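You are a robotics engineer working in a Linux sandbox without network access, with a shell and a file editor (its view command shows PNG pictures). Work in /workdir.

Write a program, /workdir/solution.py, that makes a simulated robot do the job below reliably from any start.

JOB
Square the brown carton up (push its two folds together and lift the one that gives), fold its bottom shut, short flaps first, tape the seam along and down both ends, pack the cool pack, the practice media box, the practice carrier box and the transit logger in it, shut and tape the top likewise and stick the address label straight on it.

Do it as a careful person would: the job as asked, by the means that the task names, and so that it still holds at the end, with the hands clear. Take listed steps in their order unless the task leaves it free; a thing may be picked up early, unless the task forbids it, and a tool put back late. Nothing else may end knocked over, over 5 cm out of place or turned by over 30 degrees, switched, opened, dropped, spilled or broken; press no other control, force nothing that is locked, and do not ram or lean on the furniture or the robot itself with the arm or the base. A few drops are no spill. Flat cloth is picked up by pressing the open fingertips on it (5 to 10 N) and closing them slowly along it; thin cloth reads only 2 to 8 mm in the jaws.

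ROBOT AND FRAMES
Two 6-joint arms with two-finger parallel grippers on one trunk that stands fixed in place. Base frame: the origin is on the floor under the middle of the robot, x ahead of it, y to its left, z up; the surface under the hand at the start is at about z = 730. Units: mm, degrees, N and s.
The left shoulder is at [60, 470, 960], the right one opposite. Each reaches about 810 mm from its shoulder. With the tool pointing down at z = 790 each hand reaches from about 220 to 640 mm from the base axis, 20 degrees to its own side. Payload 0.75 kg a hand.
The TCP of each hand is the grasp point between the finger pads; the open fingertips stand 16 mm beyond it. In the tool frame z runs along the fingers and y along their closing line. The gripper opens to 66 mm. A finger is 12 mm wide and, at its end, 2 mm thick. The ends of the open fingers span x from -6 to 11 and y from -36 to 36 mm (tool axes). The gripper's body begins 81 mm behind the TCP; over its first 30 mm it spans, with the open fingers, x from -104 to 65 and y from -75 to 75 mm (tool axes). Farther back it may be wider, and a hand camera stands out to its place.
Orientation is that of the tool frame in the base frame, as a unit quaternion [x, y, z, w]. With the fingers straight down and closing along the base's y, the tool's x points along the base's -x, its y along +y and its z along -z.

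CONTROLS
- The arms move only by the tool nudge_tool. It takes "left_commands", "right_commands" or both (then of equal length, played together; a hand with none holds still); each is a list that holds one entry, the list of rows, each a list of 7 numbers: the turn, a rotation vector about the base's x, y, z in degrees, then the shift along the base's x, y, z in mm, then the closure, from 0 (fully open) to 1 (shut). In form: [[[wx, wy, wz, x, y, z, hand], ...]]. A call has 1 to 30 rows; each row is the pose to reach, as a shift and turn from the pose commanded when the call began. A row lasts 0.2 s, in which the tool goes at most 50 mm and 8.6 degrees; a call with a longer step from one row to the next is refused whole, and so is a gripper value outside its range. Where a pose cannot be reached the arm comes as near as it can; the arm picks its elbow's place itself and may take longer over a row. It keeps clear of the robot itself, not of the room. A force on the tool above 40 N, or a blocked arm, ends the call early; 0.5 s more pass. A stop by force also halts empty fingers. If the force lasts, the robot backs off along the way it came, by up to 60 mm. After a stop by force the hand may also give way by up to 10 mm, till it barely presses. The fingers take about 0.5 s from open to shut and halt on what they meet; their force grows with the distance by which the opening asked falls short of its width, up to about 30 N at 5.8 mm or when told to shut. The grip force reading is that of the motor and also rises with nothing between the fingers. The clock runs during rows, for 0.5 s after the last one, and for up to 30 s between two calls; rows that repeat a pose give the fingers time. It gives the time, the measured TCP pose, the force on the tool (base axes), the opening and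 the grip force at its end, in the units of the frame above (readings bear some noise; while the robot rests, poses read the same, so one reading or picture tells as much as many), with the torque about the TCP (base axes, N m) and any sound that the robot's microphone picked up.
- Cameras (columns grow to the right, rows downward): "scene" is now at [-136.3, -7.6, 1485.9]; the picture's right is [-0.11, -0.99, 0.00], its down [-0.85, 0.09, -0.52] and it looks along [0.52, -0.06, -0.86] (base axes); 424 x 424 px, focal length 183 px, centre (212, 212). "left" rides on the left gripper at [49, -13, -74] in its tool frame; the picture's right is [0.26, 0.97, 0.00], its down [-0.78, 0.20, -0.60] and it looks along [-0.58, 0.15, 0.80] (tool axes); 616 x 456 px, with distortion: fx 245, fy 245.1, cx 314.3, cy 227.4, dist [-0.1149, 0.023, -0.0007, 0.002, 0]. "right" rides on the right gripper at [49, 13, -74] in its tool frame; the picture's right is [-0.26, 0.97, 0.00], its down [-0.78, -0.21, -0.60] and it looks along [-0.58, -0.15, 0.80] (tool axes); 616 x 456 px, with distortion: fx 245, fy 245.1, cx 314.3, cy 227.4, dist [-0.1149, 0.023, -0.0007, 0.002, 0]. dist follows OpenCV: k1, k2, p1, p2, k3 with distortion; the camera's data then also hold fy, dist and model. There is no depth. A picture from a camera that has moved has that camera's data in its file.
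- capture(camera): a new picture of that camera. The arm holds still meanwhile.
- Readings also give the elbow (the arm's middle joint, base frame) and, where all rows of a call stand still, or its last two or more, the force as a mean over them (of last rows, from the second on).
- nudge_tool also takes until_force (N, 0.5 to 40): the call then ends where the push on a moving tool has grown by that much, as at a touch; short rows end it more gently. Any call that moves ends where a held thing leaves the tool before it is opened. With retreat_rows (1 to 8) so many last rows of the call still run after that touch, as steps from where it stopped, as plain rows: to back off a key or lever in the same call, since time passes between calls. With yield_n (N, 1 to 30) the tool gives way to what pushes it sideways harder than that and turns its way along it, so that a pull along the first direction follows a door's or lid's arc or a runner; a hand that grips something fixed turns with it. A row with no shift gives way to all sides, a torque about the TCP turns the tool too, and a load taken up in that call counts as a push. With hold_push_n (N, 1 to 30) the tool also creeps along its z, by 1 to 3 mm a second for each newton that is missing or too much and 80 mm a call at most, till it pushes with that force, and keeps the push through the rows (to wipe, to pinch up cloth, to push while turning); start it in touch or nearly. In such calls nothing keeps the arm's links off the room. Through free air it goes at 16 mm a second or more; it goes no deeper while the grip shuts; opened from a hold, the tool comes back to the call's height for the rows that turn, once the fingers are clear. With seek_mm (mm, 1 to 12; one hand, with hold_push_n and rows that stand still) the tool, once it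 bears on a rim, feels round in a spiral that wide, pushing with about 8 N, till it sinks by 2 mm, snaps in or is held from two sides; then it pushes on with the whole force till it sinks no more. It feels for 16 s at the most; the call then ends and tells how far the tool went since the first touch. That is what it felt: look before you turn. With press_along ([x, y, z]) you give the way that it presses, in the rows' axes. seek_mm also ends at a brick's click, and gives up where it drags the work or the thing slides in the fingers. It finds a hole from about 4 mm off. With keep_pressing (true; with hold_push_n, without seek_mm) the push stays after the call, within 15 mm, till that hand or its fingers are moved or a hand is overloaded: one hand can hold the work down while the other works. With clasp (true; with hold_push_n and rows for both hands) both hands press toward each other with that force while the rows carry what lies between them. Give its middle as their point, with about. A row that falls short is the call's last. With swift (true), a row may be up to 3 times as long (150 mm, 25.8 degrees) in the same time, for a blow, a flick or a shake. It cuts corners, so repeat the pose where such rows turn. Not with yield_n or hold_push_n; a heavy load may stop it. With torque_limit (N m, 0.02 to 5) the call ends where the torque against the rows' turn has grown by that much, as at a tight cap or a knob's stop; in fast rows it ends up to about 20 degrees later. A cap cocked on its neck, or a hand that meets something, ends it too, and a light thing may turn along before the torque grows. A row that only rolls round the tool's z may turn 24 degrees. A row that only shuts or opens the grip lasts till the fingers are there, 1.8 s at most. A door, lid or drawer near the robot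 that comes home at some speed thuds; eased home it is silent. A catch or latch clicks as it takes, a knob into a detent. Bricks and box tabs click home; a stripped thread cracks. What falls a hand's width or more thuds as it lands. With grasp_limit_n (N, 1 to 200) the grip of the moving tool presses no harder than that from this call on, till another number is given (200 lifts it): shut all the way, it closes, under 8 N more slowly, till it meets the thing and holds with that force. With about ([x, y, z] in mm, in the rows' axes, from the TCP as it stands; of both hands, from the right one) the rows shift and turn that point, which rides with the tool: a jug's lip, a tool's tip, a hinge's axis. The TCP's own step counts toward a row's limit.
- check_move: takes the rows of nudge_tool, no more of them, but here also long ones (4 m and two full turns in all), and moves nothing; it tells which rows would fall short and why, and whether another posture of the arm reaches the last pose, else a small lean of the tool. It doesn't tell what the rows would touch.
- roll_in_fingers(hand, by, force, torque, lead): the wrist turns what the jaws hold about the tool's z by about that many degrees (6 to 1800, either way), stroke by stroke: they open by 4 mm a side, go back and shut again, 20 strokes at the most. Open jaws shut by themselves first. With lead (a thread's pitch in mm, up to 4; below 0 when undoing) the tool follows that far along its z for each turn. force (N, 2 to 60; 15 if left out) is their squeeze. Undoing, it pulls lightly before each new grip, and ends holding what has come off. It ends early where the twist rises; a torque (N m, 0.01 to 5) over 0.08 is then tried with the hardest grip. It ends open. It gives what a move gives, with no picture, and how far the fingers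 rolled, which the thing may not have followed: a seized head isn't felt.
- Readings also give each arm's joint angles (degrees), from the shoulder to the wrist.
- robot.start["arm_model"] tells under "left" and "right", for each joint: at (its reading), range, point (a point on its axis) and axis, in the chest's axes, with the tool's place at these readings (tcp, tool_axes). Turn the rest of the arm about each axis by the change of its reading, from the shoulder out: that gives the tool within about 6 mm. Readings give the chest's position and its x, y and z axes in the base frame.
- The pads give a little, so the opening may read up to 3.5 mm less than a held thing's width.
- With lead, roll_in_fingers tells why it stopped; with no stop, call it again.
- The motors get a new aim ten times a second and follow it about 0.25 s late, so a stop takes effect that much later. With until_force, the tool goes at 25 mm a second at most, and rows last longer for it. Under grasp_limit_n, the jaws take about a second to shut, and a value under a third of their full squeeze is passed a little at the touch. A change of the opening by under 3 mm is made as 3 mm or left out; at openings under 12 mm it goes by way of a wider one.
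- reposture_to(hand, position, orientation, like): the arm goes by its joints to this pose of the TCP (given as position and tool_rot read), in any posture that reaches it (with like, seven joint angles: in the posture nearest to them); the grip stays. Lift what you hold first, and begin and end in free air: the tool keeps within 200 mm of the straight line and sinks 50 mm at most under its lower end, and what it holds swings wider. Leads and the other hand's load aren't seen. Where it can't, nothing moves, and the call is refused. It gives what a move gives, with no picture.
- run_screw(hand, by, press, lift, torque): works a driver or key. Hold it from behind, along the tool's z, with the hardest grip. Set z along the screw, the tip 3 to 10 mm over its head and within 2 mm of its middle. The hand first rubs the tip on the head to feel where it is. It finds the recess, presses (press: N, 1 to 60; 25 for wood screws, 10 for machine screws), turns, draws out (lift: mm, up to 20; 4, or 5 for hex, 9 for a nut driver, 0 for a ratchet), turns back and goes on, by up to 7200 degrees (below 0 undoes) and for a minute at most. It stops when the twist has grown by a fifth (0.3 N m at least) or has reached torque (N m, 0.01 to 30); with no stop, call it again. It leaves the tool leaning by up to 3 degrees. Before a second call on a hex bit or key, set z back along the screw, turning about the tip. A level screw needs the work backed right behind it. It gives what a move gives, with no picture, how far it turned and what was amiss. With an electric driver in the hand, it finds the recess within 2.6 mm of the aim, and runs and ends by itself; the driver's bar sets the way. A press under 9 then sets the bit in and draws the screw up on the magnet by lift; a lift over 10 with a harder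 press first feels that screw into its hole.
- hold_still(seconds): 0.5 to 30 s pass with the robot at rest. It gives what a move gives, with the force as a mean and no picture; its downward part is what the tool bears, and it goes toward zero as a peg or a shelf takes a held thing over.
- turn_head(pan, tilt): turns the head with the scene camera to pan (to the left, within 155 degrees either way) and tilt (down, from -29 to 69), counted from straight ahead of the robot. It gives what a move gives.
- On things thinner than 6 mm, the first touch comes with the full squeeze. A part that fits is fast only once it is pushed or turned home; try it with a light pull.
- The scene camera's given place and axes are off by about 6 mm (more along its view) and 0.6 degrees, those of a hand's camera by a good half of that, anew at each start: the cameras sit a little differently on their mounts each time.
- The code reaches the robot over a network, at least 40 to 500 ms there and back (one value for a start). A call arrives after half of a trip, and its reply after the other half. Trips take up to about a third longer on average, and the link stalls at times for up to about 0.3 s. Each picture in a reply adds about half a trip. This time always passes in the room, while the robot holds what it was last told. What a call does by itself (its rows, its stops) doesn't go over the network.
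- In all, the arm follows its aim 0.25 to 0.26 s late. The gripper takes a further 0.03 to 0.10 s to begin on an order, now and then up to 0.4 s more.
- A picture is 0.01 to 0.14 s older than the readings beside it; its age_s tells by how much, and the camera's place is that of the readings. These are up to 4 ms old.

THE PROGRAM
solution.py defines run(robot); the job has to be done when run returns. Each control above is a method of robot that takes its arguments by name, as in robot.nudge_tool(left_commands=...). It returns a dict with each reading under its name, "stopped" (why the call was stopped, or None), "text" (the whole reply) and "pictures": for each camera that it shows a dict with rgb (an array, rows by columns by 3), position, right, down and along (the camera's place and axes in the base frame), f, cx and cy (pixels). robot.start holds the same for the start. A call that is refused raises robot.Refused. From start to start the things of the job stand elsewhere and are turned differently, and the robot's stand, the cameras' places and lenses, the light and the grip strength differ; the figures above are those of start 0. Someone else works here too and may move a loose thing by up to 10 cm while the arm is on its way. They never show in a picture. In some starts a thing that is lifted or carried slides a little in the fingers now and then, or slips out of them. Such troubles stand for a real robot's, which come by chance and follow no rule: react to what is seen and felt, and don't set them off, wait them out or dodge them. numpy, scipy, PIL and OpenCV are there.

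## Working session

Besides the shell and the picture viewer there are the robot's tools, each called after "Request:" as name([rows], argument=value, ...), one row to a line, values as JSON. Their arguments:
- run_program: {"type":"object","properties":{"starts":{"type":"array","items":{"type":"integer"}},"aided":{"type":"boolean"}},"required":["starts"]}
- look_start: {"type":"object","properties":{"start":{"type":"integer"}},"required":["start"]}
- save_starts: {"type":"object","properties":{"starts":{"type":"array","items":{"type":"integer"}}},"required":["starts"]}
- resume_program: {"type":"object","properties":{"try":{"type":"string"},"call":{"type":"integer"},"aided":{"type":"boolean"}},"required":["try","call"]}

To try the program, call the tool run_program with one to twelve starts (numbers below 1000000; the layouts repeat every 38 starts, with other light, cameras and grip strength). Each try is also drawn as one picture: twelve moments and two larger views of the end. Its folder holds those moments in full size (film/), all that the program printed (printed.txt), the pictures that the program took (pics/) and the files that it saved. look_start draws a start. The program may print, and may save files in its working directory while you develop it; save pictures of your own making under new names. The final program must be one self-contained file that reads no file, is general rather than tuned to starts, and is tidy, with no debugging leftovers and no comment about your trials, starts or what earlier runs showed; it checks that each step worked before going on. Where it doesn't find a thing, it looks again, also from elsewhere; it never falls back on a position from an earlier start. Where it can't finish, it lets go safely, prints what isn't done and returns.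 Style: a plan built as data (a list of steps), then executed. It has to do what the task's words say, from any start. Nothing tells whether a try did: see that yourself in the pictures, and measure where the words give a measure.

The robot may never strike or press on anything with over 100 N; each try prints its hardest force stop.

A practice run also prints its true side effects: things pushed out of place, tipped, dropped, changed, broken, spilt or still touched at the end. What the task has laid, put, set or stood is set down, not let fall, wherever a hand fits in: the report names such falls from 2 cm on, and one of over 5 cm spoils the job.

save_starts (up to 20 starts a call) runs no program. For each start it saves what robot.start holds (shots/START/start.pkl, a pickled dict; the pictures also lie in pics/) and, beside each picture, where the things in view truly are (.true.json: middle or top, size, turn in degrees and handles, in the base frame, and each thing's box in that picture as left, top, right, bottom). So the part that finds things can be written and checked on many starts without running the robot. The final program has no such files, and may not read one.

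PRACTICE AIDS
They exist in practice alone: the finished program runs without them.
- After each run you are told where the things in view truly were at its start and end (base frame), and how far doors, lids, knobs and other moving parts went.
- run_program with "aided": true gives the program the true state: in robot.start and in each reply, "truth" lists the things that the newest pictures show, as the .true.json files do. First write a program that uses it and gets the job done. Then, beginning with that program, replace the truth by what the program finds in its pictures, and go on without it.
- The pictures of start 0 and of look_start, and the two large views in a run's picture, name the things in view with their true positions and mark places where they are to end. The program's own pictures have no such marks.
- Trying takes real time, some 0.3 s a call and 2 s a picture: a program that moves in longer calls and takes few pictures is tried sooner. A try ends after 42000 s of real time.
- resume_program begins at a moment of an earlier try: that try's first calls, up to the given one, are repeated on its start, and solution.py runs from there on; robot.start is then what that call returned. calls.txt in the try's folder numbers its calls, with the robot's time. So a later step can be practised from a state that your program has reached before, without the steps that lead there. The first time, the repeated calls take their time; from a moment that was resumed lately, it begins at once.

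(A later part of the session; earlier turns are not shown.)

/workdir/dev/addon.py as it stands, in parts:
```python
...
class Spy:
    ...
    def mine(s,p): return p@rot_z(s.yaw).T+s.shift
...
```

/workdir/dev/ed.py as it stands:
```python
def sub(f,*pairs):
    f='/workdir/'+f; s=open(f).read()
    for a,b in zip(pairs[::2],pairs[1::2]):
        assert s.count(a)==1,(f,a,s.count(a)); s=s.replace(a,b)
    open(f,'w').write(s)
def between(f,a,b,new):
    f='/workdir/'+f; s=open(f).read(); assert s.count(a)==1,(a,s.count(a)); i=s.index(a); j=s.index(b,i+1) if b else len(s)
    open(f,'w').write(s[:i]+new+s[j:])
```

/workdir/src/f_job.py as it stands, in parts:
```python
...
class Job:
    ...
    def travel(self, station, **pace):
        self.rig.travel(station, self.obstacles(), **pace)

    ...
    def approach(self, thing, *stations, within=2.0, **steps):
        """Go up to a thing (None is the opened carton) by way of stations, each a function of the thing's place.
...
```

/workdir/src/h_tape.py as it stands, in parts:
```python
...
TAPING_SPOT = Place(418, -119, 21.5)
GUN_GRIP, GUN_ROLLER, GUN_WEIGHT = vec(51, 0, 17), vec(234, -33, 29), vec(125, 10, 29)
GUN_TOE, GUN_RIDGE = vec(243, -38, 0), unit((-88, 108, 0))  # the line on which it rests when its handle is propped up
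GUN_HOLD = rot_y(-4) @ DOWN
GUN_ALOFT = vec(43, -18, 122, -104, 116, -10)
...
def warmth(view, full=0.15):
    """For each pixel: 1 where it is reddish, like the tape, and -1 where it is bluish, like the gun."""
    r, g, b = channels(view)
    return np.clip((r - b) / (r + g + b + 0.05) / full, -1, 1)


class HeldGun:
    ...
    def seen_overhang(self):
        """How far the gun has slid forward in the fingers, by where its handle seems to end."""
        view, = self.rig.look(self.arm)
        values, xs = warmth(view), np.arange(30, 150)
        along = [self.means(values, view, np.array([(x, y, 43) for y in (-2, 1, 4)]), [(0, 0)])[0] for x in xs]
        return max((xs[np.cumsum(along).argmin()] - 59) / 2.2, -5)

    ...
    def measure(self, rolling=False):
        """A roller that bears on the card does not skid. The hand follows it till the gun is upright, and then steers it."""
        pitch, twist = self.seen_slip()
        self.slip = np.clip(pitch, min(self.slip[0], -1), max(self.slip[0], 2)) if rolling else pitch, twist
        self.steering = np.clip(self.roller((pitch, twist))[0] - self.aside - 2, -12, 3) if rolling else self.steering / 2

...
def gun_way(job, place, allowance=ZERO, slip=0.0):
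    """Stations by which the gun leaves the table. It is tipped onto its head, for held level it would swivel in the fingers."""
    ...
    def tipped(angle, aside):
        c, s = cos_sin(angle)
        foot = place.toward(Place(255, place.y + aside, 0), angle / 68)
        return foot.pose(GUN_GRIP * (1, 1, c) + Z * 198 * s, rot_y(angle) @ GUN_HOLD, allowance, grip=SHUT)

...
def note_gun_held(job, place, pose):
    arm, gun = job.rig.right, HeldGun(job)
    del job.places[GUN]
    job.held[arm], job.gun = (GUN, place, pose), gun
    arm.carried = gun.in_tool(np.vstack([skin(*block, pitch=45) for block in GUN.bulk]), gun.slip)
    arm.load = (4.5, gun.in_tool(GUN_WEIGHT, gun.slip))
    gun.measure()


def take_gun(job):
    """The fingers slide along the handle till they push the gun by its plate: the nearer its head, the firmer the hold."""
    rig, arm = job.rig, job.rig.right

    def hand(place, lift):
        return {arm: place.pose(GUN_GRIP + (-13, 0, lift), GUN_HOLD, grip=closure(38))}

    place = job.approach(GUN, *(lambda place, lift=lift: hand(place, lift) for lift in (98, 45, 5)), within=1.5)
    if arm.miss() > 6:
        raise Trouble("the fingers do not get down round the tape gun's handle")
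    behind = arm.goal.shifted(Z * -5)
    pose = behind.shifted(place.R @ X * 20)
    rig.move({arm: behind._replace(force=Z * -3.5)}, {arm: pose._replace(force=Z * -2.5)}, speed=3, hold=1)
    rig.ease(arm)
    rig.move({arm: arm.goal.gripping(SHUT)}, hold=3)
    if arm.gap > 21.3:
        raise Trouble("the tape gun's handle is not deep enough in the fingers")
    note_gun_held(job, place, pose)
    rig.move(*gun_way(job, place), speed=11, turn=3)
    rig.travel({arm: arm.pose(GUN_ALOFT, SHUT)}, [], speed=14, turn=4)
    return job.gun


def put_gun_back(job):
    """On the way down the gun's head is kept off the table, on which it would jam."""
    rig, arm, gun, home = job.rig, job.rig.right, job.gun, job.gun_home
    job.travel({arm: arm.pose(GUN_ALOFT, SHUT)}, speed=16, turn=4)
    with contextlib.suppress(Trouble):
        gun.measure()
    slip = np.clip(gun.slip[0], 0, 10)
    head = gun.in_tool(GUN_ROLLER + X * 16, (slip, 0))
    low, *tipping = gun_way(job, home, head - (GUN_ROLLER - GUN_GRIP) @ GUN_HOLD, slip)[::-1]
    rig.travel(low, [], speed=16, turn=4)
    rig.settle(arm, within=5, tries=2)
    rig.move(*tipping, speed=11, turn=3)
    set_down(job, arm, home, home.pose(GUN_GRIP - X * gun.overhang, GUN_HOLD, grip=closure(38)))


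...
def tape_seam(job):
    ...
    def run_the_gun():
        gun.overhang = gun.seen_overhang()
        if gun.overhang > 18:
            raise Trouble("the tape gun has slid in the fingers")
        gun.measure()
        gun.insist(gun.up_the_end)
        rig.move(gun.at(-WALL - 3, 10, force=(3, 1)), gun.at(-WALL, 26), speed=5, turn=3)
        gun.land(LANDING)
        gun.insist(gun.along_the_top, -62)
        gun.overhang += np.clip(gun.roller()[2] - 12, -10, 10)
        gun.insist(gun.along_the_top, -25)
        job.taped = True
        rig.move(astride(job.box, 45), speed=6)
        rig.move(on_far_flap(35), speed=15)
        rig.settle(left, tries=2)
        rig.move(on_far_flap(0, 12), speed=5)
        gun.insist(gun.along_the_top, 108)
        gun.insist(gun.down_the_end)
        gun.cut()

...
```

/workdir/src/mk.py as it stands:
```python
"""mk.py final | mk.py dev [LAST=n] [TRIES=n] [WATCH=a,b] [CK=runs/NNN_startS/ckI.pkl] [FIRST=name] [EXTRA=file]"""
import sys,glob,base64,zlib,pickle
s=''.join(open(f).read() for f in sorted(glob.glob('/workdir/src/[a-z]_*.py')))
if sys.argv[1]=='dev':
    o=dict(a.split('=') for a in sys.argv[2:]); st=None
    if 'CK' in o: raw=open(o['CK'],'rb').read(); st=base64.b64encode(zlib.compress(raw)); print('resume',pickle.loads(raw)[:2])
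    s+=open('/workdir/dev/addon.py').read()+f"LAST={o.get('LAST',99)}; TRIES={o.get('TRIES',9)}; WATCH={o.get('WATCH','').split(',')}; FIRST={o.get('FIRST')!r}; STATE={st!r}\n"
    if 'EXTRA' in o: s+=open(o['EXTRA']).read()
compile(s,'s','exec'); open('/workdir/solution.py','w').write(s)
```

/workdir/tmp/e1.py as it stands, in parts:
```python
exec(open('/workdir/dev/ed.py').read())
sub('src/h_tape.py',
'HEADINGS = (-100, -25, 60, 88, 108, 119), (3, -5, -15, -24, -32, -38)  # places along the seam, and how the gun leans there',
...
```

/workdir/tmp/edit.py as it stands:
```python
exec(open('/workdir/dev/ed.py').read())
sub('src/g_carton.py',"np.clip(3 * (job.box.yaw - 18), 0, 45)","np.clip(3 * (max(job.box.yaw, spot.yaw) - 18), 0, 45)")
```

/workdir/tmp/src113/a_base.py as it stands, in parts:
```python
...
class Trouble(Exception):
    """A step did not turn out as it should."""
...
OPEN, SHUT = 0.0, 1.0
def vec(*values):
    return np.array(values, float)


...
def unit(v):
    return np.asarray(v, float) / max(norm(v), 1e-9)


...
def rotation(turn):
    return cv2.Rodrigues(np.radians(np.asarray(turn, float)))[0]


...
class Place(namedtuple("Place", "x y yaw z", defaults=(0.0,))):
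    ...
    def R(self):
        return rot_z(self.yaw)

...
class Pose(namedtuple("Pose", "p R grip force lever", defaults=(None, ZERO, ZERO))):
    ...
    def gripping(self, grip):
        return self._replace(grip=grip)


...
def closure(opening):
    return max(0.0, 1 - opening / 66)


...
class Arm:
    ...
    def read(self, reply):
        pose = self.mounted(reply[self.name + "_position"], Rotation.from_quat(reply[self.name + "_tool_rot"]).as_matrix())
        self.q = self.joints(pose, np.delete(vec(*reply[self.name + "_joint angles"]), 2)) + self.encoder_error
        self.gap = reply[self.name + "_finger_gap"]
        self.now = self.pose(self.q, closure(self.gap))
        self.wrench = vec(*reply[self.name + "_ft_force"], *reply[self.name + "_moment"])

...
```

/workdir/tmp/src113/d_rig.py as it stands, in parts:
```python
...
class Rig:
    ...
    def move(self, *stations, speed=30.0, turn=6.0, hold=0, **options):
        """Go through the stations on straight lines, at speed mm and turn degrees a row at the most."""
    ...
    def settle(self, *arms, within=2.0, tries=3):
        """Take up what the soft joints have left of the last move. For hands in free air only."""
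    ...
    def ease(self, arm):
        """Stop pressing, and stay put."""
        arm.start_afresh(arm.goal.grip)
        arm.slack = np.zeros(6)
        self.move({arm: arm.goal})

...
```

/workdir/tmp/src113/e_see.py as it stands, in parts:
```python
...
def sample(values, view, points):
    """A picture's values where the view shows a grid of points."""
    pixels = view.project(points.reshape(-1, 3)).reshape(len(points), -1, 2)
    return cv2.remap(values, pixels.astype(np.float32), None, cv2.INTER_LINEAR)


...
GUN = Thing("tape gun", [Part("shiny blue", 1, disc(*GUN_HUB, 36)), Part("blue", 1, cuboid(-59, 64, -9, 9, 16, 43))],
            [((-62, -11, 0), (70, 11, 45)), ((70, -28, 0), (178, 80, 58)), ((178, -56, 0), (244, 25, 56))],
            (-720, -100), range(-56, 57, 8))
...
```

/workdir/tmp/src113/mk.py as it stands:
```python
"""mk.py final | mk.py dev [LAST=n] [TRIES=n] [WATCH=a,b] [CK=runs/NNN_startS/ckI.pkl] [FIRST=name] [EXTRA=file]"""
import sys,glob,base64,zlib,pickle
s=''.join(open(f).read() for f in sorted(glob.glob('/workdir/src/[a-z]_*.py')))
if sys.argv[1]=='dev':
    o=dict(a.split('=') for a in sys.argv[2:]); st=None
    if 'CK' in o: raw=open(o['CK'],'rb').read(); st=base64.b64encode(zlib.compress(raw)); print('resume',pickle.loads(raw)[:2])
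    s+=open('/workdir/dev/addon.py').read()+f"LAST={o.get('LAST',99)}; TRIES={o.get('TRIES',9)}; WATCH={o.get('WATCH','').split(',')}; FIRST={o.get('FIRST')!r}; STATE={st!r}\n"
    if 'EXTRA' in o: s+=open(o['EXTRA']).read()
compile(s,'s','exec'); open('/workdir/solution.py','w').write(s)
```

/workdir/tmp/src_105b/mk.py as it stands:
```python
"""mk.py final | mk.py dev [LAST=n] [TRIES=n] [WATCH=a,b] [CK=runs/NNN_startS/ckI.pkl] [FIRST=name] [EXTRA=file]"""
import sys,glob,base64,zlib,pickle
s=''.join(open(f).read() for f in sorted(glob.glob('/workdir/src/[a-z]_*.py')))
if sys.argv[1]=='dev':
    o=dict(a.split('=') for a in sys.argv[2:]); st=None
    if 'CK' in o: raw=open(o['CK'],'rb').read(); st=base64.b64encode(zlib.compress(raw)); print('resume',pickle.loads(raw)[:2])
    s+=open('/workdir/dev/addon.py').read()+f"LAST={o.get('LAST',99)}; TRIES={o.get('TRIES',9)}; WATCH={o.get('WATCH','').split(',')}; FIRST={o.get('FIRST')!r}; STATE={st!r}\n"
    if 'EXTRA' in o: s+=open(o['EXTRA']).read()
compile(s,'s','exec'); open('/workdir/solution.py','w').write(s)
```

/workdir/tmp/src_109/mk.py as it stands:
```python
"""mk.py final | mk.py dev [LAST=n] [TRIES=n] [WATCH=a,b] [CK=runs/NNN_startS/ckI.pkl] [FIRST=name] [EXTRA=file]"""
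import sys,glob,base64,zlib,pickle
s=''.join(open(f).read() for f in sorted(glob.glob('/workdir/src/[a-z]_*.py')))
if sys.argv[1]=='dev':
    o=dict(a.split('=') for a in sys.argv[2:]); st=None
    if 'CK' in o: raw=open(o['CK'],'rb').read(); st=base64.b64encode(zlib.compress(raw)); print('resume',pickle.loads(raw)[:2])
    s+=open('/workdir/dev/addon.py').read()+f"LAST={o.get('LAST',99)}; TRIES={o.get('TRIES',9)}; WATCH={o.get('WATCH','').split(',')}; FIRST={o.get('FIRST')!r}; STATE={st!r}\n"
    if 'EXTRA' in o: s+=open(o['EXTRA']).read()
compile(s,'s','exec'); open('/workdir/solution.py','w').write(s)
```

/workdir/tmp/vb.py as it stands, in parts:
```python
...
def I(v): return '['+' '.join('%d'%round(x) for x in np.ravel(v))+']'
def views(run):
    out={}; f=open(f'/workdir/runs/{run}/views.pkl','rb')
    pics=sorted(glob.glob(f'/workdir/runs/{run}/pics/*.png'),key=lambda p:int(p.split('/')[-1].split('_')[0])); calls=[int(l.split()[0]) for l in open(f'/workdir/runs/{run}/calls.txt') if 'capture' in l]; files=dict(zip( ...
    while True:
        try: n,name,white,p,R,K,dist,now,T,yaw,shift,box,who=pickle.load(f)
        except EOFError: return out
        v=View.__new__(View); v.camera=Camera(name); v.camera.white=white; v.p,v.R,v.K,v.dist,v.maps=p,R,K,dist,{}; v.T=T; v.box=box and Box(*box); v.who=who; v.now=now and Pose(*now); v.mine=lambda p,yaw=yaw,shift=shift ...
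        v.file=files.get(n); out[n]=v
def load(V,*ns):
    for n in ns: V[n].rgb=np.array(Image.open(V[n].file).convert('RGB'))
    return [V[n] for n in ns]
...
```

View /workdir/tmp/m.png

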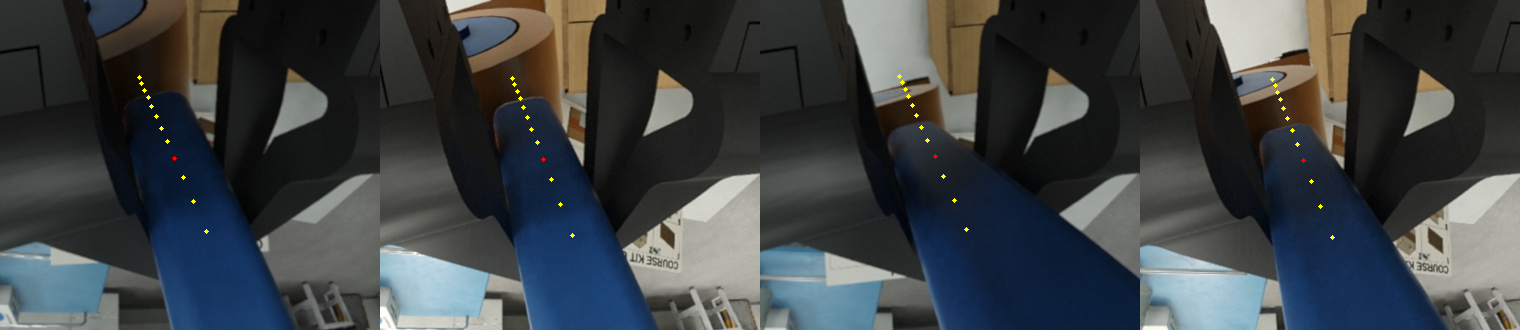

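```bash
cd /workdir && cat > tmp/ov2.py <<'E'
exec(open('/workdir/tmp/vb.py').read())
for run in ('115_start153','115_start119','114_start153','113_start119'):
    V=views(run)
    for n,v in V.items():
        if v.who[0]=='seen_overhang':
            t=v.T.get('blue tape gun')
            o,c=(GUN_HOLD@v.now.R.T@(v.mine(vec(*p))-v.now.p) for p in (t['handles'][0],t['centre'])); w=np.degrees(np.cross(unit((93,17.5,0)),unit(c-o))); print(run,n,'T'+I((*(o+rotation(w)@vec(46,0,0)),*w[1:])))
E
python3 tmp/ov2.py; grep -n "^2[67][0-9] " runs/115_start153/log.txt | cut -c1-150; sed -n '/^27[0-9] /p' runs/115_start153/calls.txt | cut -c1-100; ls runs/115_start153/film; grep -n "side effect\|pushed\|hardest" -i runs/115_start153/printed.txt | head
```

```text
115_start153 279 T[5 0 17 -9 1]
115_start119 271 T[11 -2 15 -4 0]
114_start153 272 T[12 0 13 16 1]
114_start153 346 T[4 1 11 9 -1]
114_start153 692 T[3 0 12 1 0]
114_start153 768 T[6 0 12 0 0]
114_start153 839 T[8 0 12 2 0]
114_start153 915 T[10 0 16 -7 0]
114_start153 991 T[4 0 12 -2 0]
113_start119 240 T[6 -1 13 9 -1]
113_start119 366 T[7 -1 15 6 1]
113_start119 517 T[4 -1 12 9 -1]
113_start119 664 T[4 -1 13 9 -1]
113_start119 797 T[4 -1 12 8 -1]
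113_start119 1143 T[3 -1 13 6 1]
182:261 477 m take_gun:1799 l[398 -50 179]e[2 0 0]F[-5 8 22] r[373 -368 45]e[-1 0 -1]g38  
184:263 477 s take_gun:1799 l[398 -50 179]e[2 0 0]F[-5 8 22] r[373 -368 45]e[-1 0 -1]g38  
185:264 480 m take_gun:1799 l[398 -50 179]e[2 0 0]F[-6 8 22] r[372 -367 5]e[-2 0 -1]g38  
187:268 484 s take_gun:1799 l[398 -50 179]e[2 0 0]F[-6 8 21] r[372 -368 6]e[-2 -1 0]g38  
188:269 487 m take_gun:1804 l[398 -50 179]e[2 0 0] r[374 -368 -1]e[-18 -7 -2]g38F[-21 -8 20]  
189:270 488 m ease:534 l[1 73 2]e[2 0 0]F[-6 9 23] r[-131 -216 -178]e[2 0 0]g38  
190:271 490 m take_gun:1806 l[398 -50 179]e[2 0 0]F[-6 8 23] r[375 -368 -1]e[1 0 0]g20  
192:274 501 m take_gun:1810 l[398 -50 179]e[2 0 0]F[-5 7 23] r[186 -383 273]e[-1 -2 4]g19  roller[-226 -234 -56] 
193:276 510 t take_gun:1811 l[398 -50 179]e[2 0 0]F[-6 6 21] r[318 -491 531]e[-1 0 2]g19  roller[-44 -292 321] 
194:278 519 t tape_seam:1932 l[1 73 2]e[2 0 1]F[-5 6 21] r[31 -160 262]e[0 -1 5]g19  roller[3 -150 74] 
270 488.2 s nudge_tool
271 490.2 s nudge_tool
272 490.6 s capture
273 498.1 s nudge_tool
274 501.1 s nudge_tool
275 508.1 s nudge_tool
276 509.9 s nudge_tool
277 517.1 s nudge_tool
278 518.6 s nudge_tool
279 519.1 s capture
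00_0s.png
01_49s.png
02_88s.png
03_142s.png
04_208s.png
05_275s.png
06_330s.png
07_367s.png
08_409s.png
09_469s.png
10_508s.png
11_581s.png
```

```bash
cd /workdir && cat > tmp/ov3.py <<'E'
exec(open('/workdir/tmp/vb.py').read())
GUN_GRIP=vec(48,0,17)
rows=[]
for d in sorted(sum([glob.glob(f'runs/{r}_start*') for r in (109,113,114,115)],[])):
    run=d[5:]; V=views(run)
    for n,v in V.items():
        if v.who[0]=='seen_overhang' and v.T.get('blue tape gun') and v.file:
            t=v.T.get('blue tape gun'); load(V,n)
            o,c=(GUN_HOLD@v.now.R.T@(v.mine(vec(*p))-v.now.p) for p in (t['handles'][0],t['centre'])); w=np.degrees(np.cross(unit((93,17.5,0)),unit(c-o))); T=vec(*(o+rotation(w)@vec(46,0,0)),*w[1:])
            xs=np.arange(30,150); vals=warmth(v); out=[]
            for s in ((0,0),T[3:]):
                P=lambda x:(np.array([(x,y,43) for y in (-2,1,4)])-GUN_GRIP)@rotation((0,*s)).T@GUN_HOLD@v.now.R.T+v.now.p
                along=np.array([sample(vals,v,P(x)[None]).mean() for x in xs]); out.append(xs[np.cumsum(along).argmin()])
            rows.append((int(run[:3]),*T,*out)); v.maps={}; del v.rgb
A=np.array(rows); np.save('tmp/ov.npy',A)
for r in (109,113,114,115): print(r,(A[:,0]==r).sum(),A[A[:,0]==r].mean(0)[1:],A[A[:,0]==r].std(0)[1:])
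for k in (6,7):
    M=np.c_[np.ones(len(A)),A[:,1],A[:,3]-13,A[:,4]]; c=np.linalg.lstsq(M,A[:,k],rcond=None)[0]; print(c.round(2).tolist(),(M@c-A[:,k]).std())
    M=np.c_[np.ones(len(A)),A[:,k],A[:,4]]; c=np.linalg.lstsq(M,A[:,1]+2,rcond=None)[0]; print('  overhang~',c.round(2).tolist(),(M@c-A[:,1]-2).std(),A[:,1].std())
print(A[np.argsort(A[:,1])][[0,1,2,3,-8,-7,-6,-5,-4,-3,-2,-1]])
print(np.sort(A[:,4]).round())
E
python3 tmp/ov3.py
```

```text
109 30 [ 2.7  0.3 11.2  4.  -0.2 78.8 82. ] [3.4 1.2 2.4 4.5 0.6 9.2 9.9]
113 34 [ 1.9  0.6 10.   5.7 -0.2 73.4 77.5] [ 2.8  1.2  3.9  3.7  0.6  7.7 10.6]
114 33 [ 6.7  0.5 11.4  4.8 -0.2 81.5 86.2] [2.7 1.4 2.  4.5 0.5 8.2 7.5]
115 2 [  8.2  -0.7  16.3  -6.5   0.3 106.5  96. ] [2.7 0.9 1.1 2.6 0.4 2.5 1. ]
[81.55, 1.16, 1.71, -0.88] 2.613976180088384
  overhang~ [-23.25, 0.35, 0.41] 2.112130340259899 3.6933673149023334
[79.48, 1.5, 1.77, 0.11] 3.5012903884683557
  overhang~ [-19.16, 0.3, 0.06] 2.0380183490896644 3.6933673149023334
[[113.   -3.4   1.3   2.1   6.7   0.1  57.   56. ]
 [113.   -3.1   2.7  11.4  -1.6   0.1  71.   71. ]
 [109.   -3.   -0.2   7.9   0.8  -0.1  68.   68. ]
 [113.   -3.    1.8   1.4   5.9   0.8  57.   56. ]
 [114.   10.   -1.7  13.    9.9   0.6  83.   99. ]
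 [114.   10.2   0.   16.4  -7.    0.5 108.   97. ]
 [114.   10.4   1.2  10.5   7.7  -1.3  80.   89. ]
 [114.   10.4   1.7   9.4   4.4  -1.1  82.   87. ]
 [114.   10.6   0.5  11.    6.3  -0.2  83.   90. ]
 [114.   10.6  -1.1  11.9   5.3   0.4  86.   93. ]
 [115.   10.9  -1.5  15.2  -3.8  -0.1 104.   97. ]
 [114.   11.7   0.4  12.6  16.4   1.2  79.  113. ]]
[-11.  -9.  -7.  -7.  -4.  -3.  -3.  -3.  -2.  -2.  -2.  -2.  -1.   0.   0.   1.   1.   1.   1.   1.   1.   1.   1.   2.   2.   3.   3.   3.   3.   4.   4.   4.   4.   4.   4.   4.   5.   5.   5.
   5.   5.   5.   6.   6.   6.   6.   6.   6.   6.   6.   6.   6.   6.   6.   7.   7.   7.   7.   7.   7.   7.   7.   7.   7.   7.   7.   7.   7.   7.   7.   7.   7.   7.   7.   7.   8.   8.   8.
   8.   8.   8.   8.   8.   8.   8.   8.   8.   8.   8.   8.   9.   9.   9.   9.  10.  10.  10.  13.  16.]
```

```bash
cd /workdir && python3 - <<'E'
exec(open('dev/ed.py').read())
f='src/h_tape.py'
sub(f,"vec(51, 0, 17)","vec(49, 0, 17)","Z * 198 * s","Z * 200 * s",
"for y in (-2, 1, 4)]), [(0, 0)])[0] for x in xs]","for y in (-2, 1, 4)]), [self.slip])[0] for x in xs]",
"argmin()] - 59) / 2.2","argmin()] - 72) / 2.2",
"""        gun.overhang = gun.seen_overhang()
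""","""        gun.measure()
        gun.overhang = gun.seen_overhang()
""")
between(f,"def take_gun(job):","def put_gun_back(job):",'''def take_gun(job):
    """The nearer its head the gun is held, the firmer; but the fingertips have to get down to the table behind its plate."""
    rig, arm = job.rig, job.rig.right

    def hand(place, lift, back=0):
        return place.pose(GUN_GRIP + (-back, 0, lift), GUN_HOLD, grip=closure(38))

    place = job.approach(GUN, *(lambda place, lift=lift: {arm: hand(place, lift)} for lift in (98, 45, 13)), within=1.5)
    for back in (0, 4, 8, 12):
        pose = hand(place, 0, back)
        if back:
            rig.move({arm: arm.goal.gripping(pose.grip)}, hold=1)
            rig.move({arm: hand(place, 13, back)}, speed=6)
            rig.settle(arm, within=1.5, tries=2)
        rig.move({arm: pose._replace(force=Z * -3.5)}, speed=3, hold=1)
        rig.ease(arm)
        rig.move({arm: arm.goal.gripping(SHUT)}, hold=3)
        if arm.gap < 21.3:
            note_gun_held(job, place, pose)
            rig.move(*gun_way(job, place, X * back @ GUN_HOLD), speed=11, turn=3)
            rig.travel({arm: arm.pose(GUN_ALOFT, SHUT)}, [], speed=14, turn=4)
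            return job.gun
    raise Trouble("the tape gun's handle does not get deep enough into the fingers")


''')
E
cat dev/ed.py; grep -n "def take_gun" -A32 src/h_tape.py | tail -12; cat tmp/x2.py; cat src/z_plan.py; grep -n "def pose" -A8 src/a_base.py | head -30
```

```text
def sub(f,*pairs):
    f='/workdir/'+f; s=open(f).read()
    for a,b in zip(pairs[::2],pairs[1::2]):
        assert s.count(a)==1,(f,a,s.count(a)); s=s.replace(a,b)
    open(f,'w').write(s)
def between(f,a,b,new):
    f='/workdir/'+f; s=open(f).read(); assert s.count(a)==1,(a,s.count(a)); i=s.index(a); j=s.index(b,i+1) if b else len(s)
    open(f,'w').write(s[:i]+new+s[j:])
226-            return job.gun
227-    raise Trouble("the tape gun's handle does not get deep enough into the fingers")
228-
229-
230-def put_gun_back(job):
231-    """On the way down the gun's head is kept off the table, on which it would jam."""
232-    rig, arm, gun, home = job.rig, job.rig.right, job.gun, job.gun_home
233-    job.travel({arm: arm.pose(GUN_ALOFT, SHUT)}, speed=16, turn=4)
234-    with contextlib.suppress(Trouble):
235-        gun.measure()
236-    slip = np.clip(gun.slip[0], 0, 10)
237-    head = gun.in_tool(GUN_ROLLER + X * 16, (slip, 0))
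PLAN[8:]=[Step('again',tape_seam,(),2),Step('again2',tape_seam,(),2)]


# ---------------------------------------------------------------- the plan

def stand_back(job):
    job.park(*job.rig.arms)


Step = namedtuple("Step", "name action arguments tries", defaults=((), 3))
PLAN = [
    Step("calibrate and find the things", survey),
    Step("open the flat carton", open_up, tries=5),
    Step("square it up", square_up),
    Step("stand it bottom up", stand_up),
    Step("fold the short bottom flaps", fold_short_flaps),
    Step("fold the far bottom flap", fold_far_flap),
    Step("fold the near bottom flap", fold_near_flap),
    Step("tape the bottom", tape_seam, tries=5),
    Step("turn the carton over", turn_over),
    Step("spread the top flaps", spread_flaps),
    Step("pack the cool pack", pack, (COOL_PACK, 50, 7, 0, -14), tries=5),
    Step("pack the practice media box", pack, (MEDIA_BOX, -55, 7, 25, 15), tries=5),
    Step("pack the practice carrier box", pack, (CARRIER_BOX, 50, 7 + COOL_PACK.height, 0, -14), tries=5),
    Step("pack the transit logger", pack, (LOGGER, -52, 7 + MEDIA_BOX.height, 25, 12), tries=5),
    Step("fold the short top flaps", fold_short_flaps),
    Step("fold the far top flap", fold_far_flap),
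    Step("fold the near top flap", fold_near_flap),
    Step("tape the top", tape_seam, tries=5),
    Step("stick the address label on", stick_label),
    Step("smooth the label down", smooth_label, tries=2),
    Step("take the hands clear", stand_back),
]


def let_go(job):
    """Put down what the hands hold and take them clear of the work."""
    rig = job.rig
    for arm, (thing, place, pose) in list(job.held.items()):
        if not len(arm.carried) or thing is not LABEL and arm.gap < 8:
            x, y, _ = ZERO if thing is LABEL else arm.now.p - pose.p
            job.places[thing] = place._replace(x=place.x + x, y=place.y + y)
            job.gun_fell |= thing is GUN
            arm.load, arm.carried = NO_LOAD
            del job.held[arm]
    grips = {arm: SHUT if arm in job.held else min(arm.goal.grip, closure(arm.gap + 12)) for arm in rig.arms}
    rig.move({arm: arm.now.gripping(grips[arm]) for arm in rig.arms}, speed=8)
    rig.move({arm: arm.goal.shifted(Z * 8 - arm.goal.R[:, 2] * 25) for arm in rig.arms}, speed=8)
    rig.move({arm: arm.goal.shifted(Z * np.clip(1000 - arm.goal.p[2], 0, 90) + Y * 25 * arm.side) for arm in rig.arms}, speed=15)
    for arm, (thing, place, pose) in list(job.held.items()):
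        if thing is GUN:
            put_gun_back(job)
        elif thing is not LABEL:
            job.travel({arm: pose.shifted(Z * 65).gripping(SHUT)}, speed=16, turn=4)
            set_down(job, arm, place, pose)
    job.park(*rig.arms)
    if job.gun_fell:
        fetch_fallen_gun(job)


def take_stock(job):
    """See what has become of the carton."""
    if job.box:
        job.box = job.box.fitted(job.rig.look("scene", *job.rig.arms), shear=4)[0]
        if not job.box.pitch and not job.held:
            inspect(job)


def succeeds(name, action, *arguments):
    try:
        action(*arguments)
    except Exception as trouble:  # whatever has gone wrong, the hands have to let go
        print(f"{name}: {trouble}")
        return False
    return True


def recover(job):
    if any(succeeds("letting go", let_go, job) for _ in range(3)):
        succeeds("looking again", take_stock, job)


def perform(job, step):
    for job.attempt in range(step.tries):
        if succeeds(step.name, step.action, job, *step.arguments):
            return True
        recover(job)
    return False


def run(robot):
    job = Job(robot)
    for index, step in enumerate(PLAN):
        if not perform(job, step):
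            succeeds("putting the label back", return_label, job)
            succeeds("standing back", stand_back, job)
            print("Not done:", "; ".join(step.name for step in PLAN[index:]))
            return
    print("Done.")
107:    def pose(self, point, R, lever=ZERO, force=ZERO, grip=None):
108-        """The pose that brings the lever's end, which rides with the tool, to a point and pushes there."""
109-        return Pose(self.world(point - R @ lever), self.R @ R, grip, self.R @ force, lever)
110-
111-    def toward(self, other, share):
112-        return Place(*(a + (b - a) * share for a, b in zip(self, other)))
113-
114-    def aligned(self, other):
115-        """Turned by half turns, to lie most like the other."""
--
207:    def pose(self, q, grip=None):
208-        return Pose(*self.chain(q)[:2], grip)
209-
210-    def joints(self, pose, near=None):
211-        """Joint angles for a pose: the wrist bent its usual way, or whichever way lies nearer to near."""
212-        s = -self.side
213-        wrist = (pose.p - pose.R[:, 2] * HAND - self.shoulder) @ self.tilt
214-        waist = bearing(wrist[1], wrist[0])
215-        cosine = (wrist @ wrist - UPPER_ARM ** 2 - FOREARM ** 2) / (2 * UPPER_ARM * FOREARM)
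```

```bash
cd /workdir && python3 dev/dry.py "[3]" "7:8" 2>&1 | tail -8 | cut -c1-200; python3 src/mk.py dev TRIES=2 EXTRA=tmp/x2.py && python3 -c "import ast;ast.parse(open('solution.py').read())"
```

```text
                                                                              ~~~~~~~~~~~^^^^^^^^^^^^^^^^^^^^^
  File "/workdir/src/h_tape.py", line 339, in tape_seam
    slide_box(job, TAPING_SPOT, 20)
    ~~~~~~~~~^^^^^^^^^^^^^^^^^^^^^^
  File "/workdir/src/g_carton.py", line 205, in slide_box
    if job.box.middle.distance(spot) < within:
       ^^^^^^^^^^^^^^
AttributeError: 'NoneType' object has no attribute 'middle'
```

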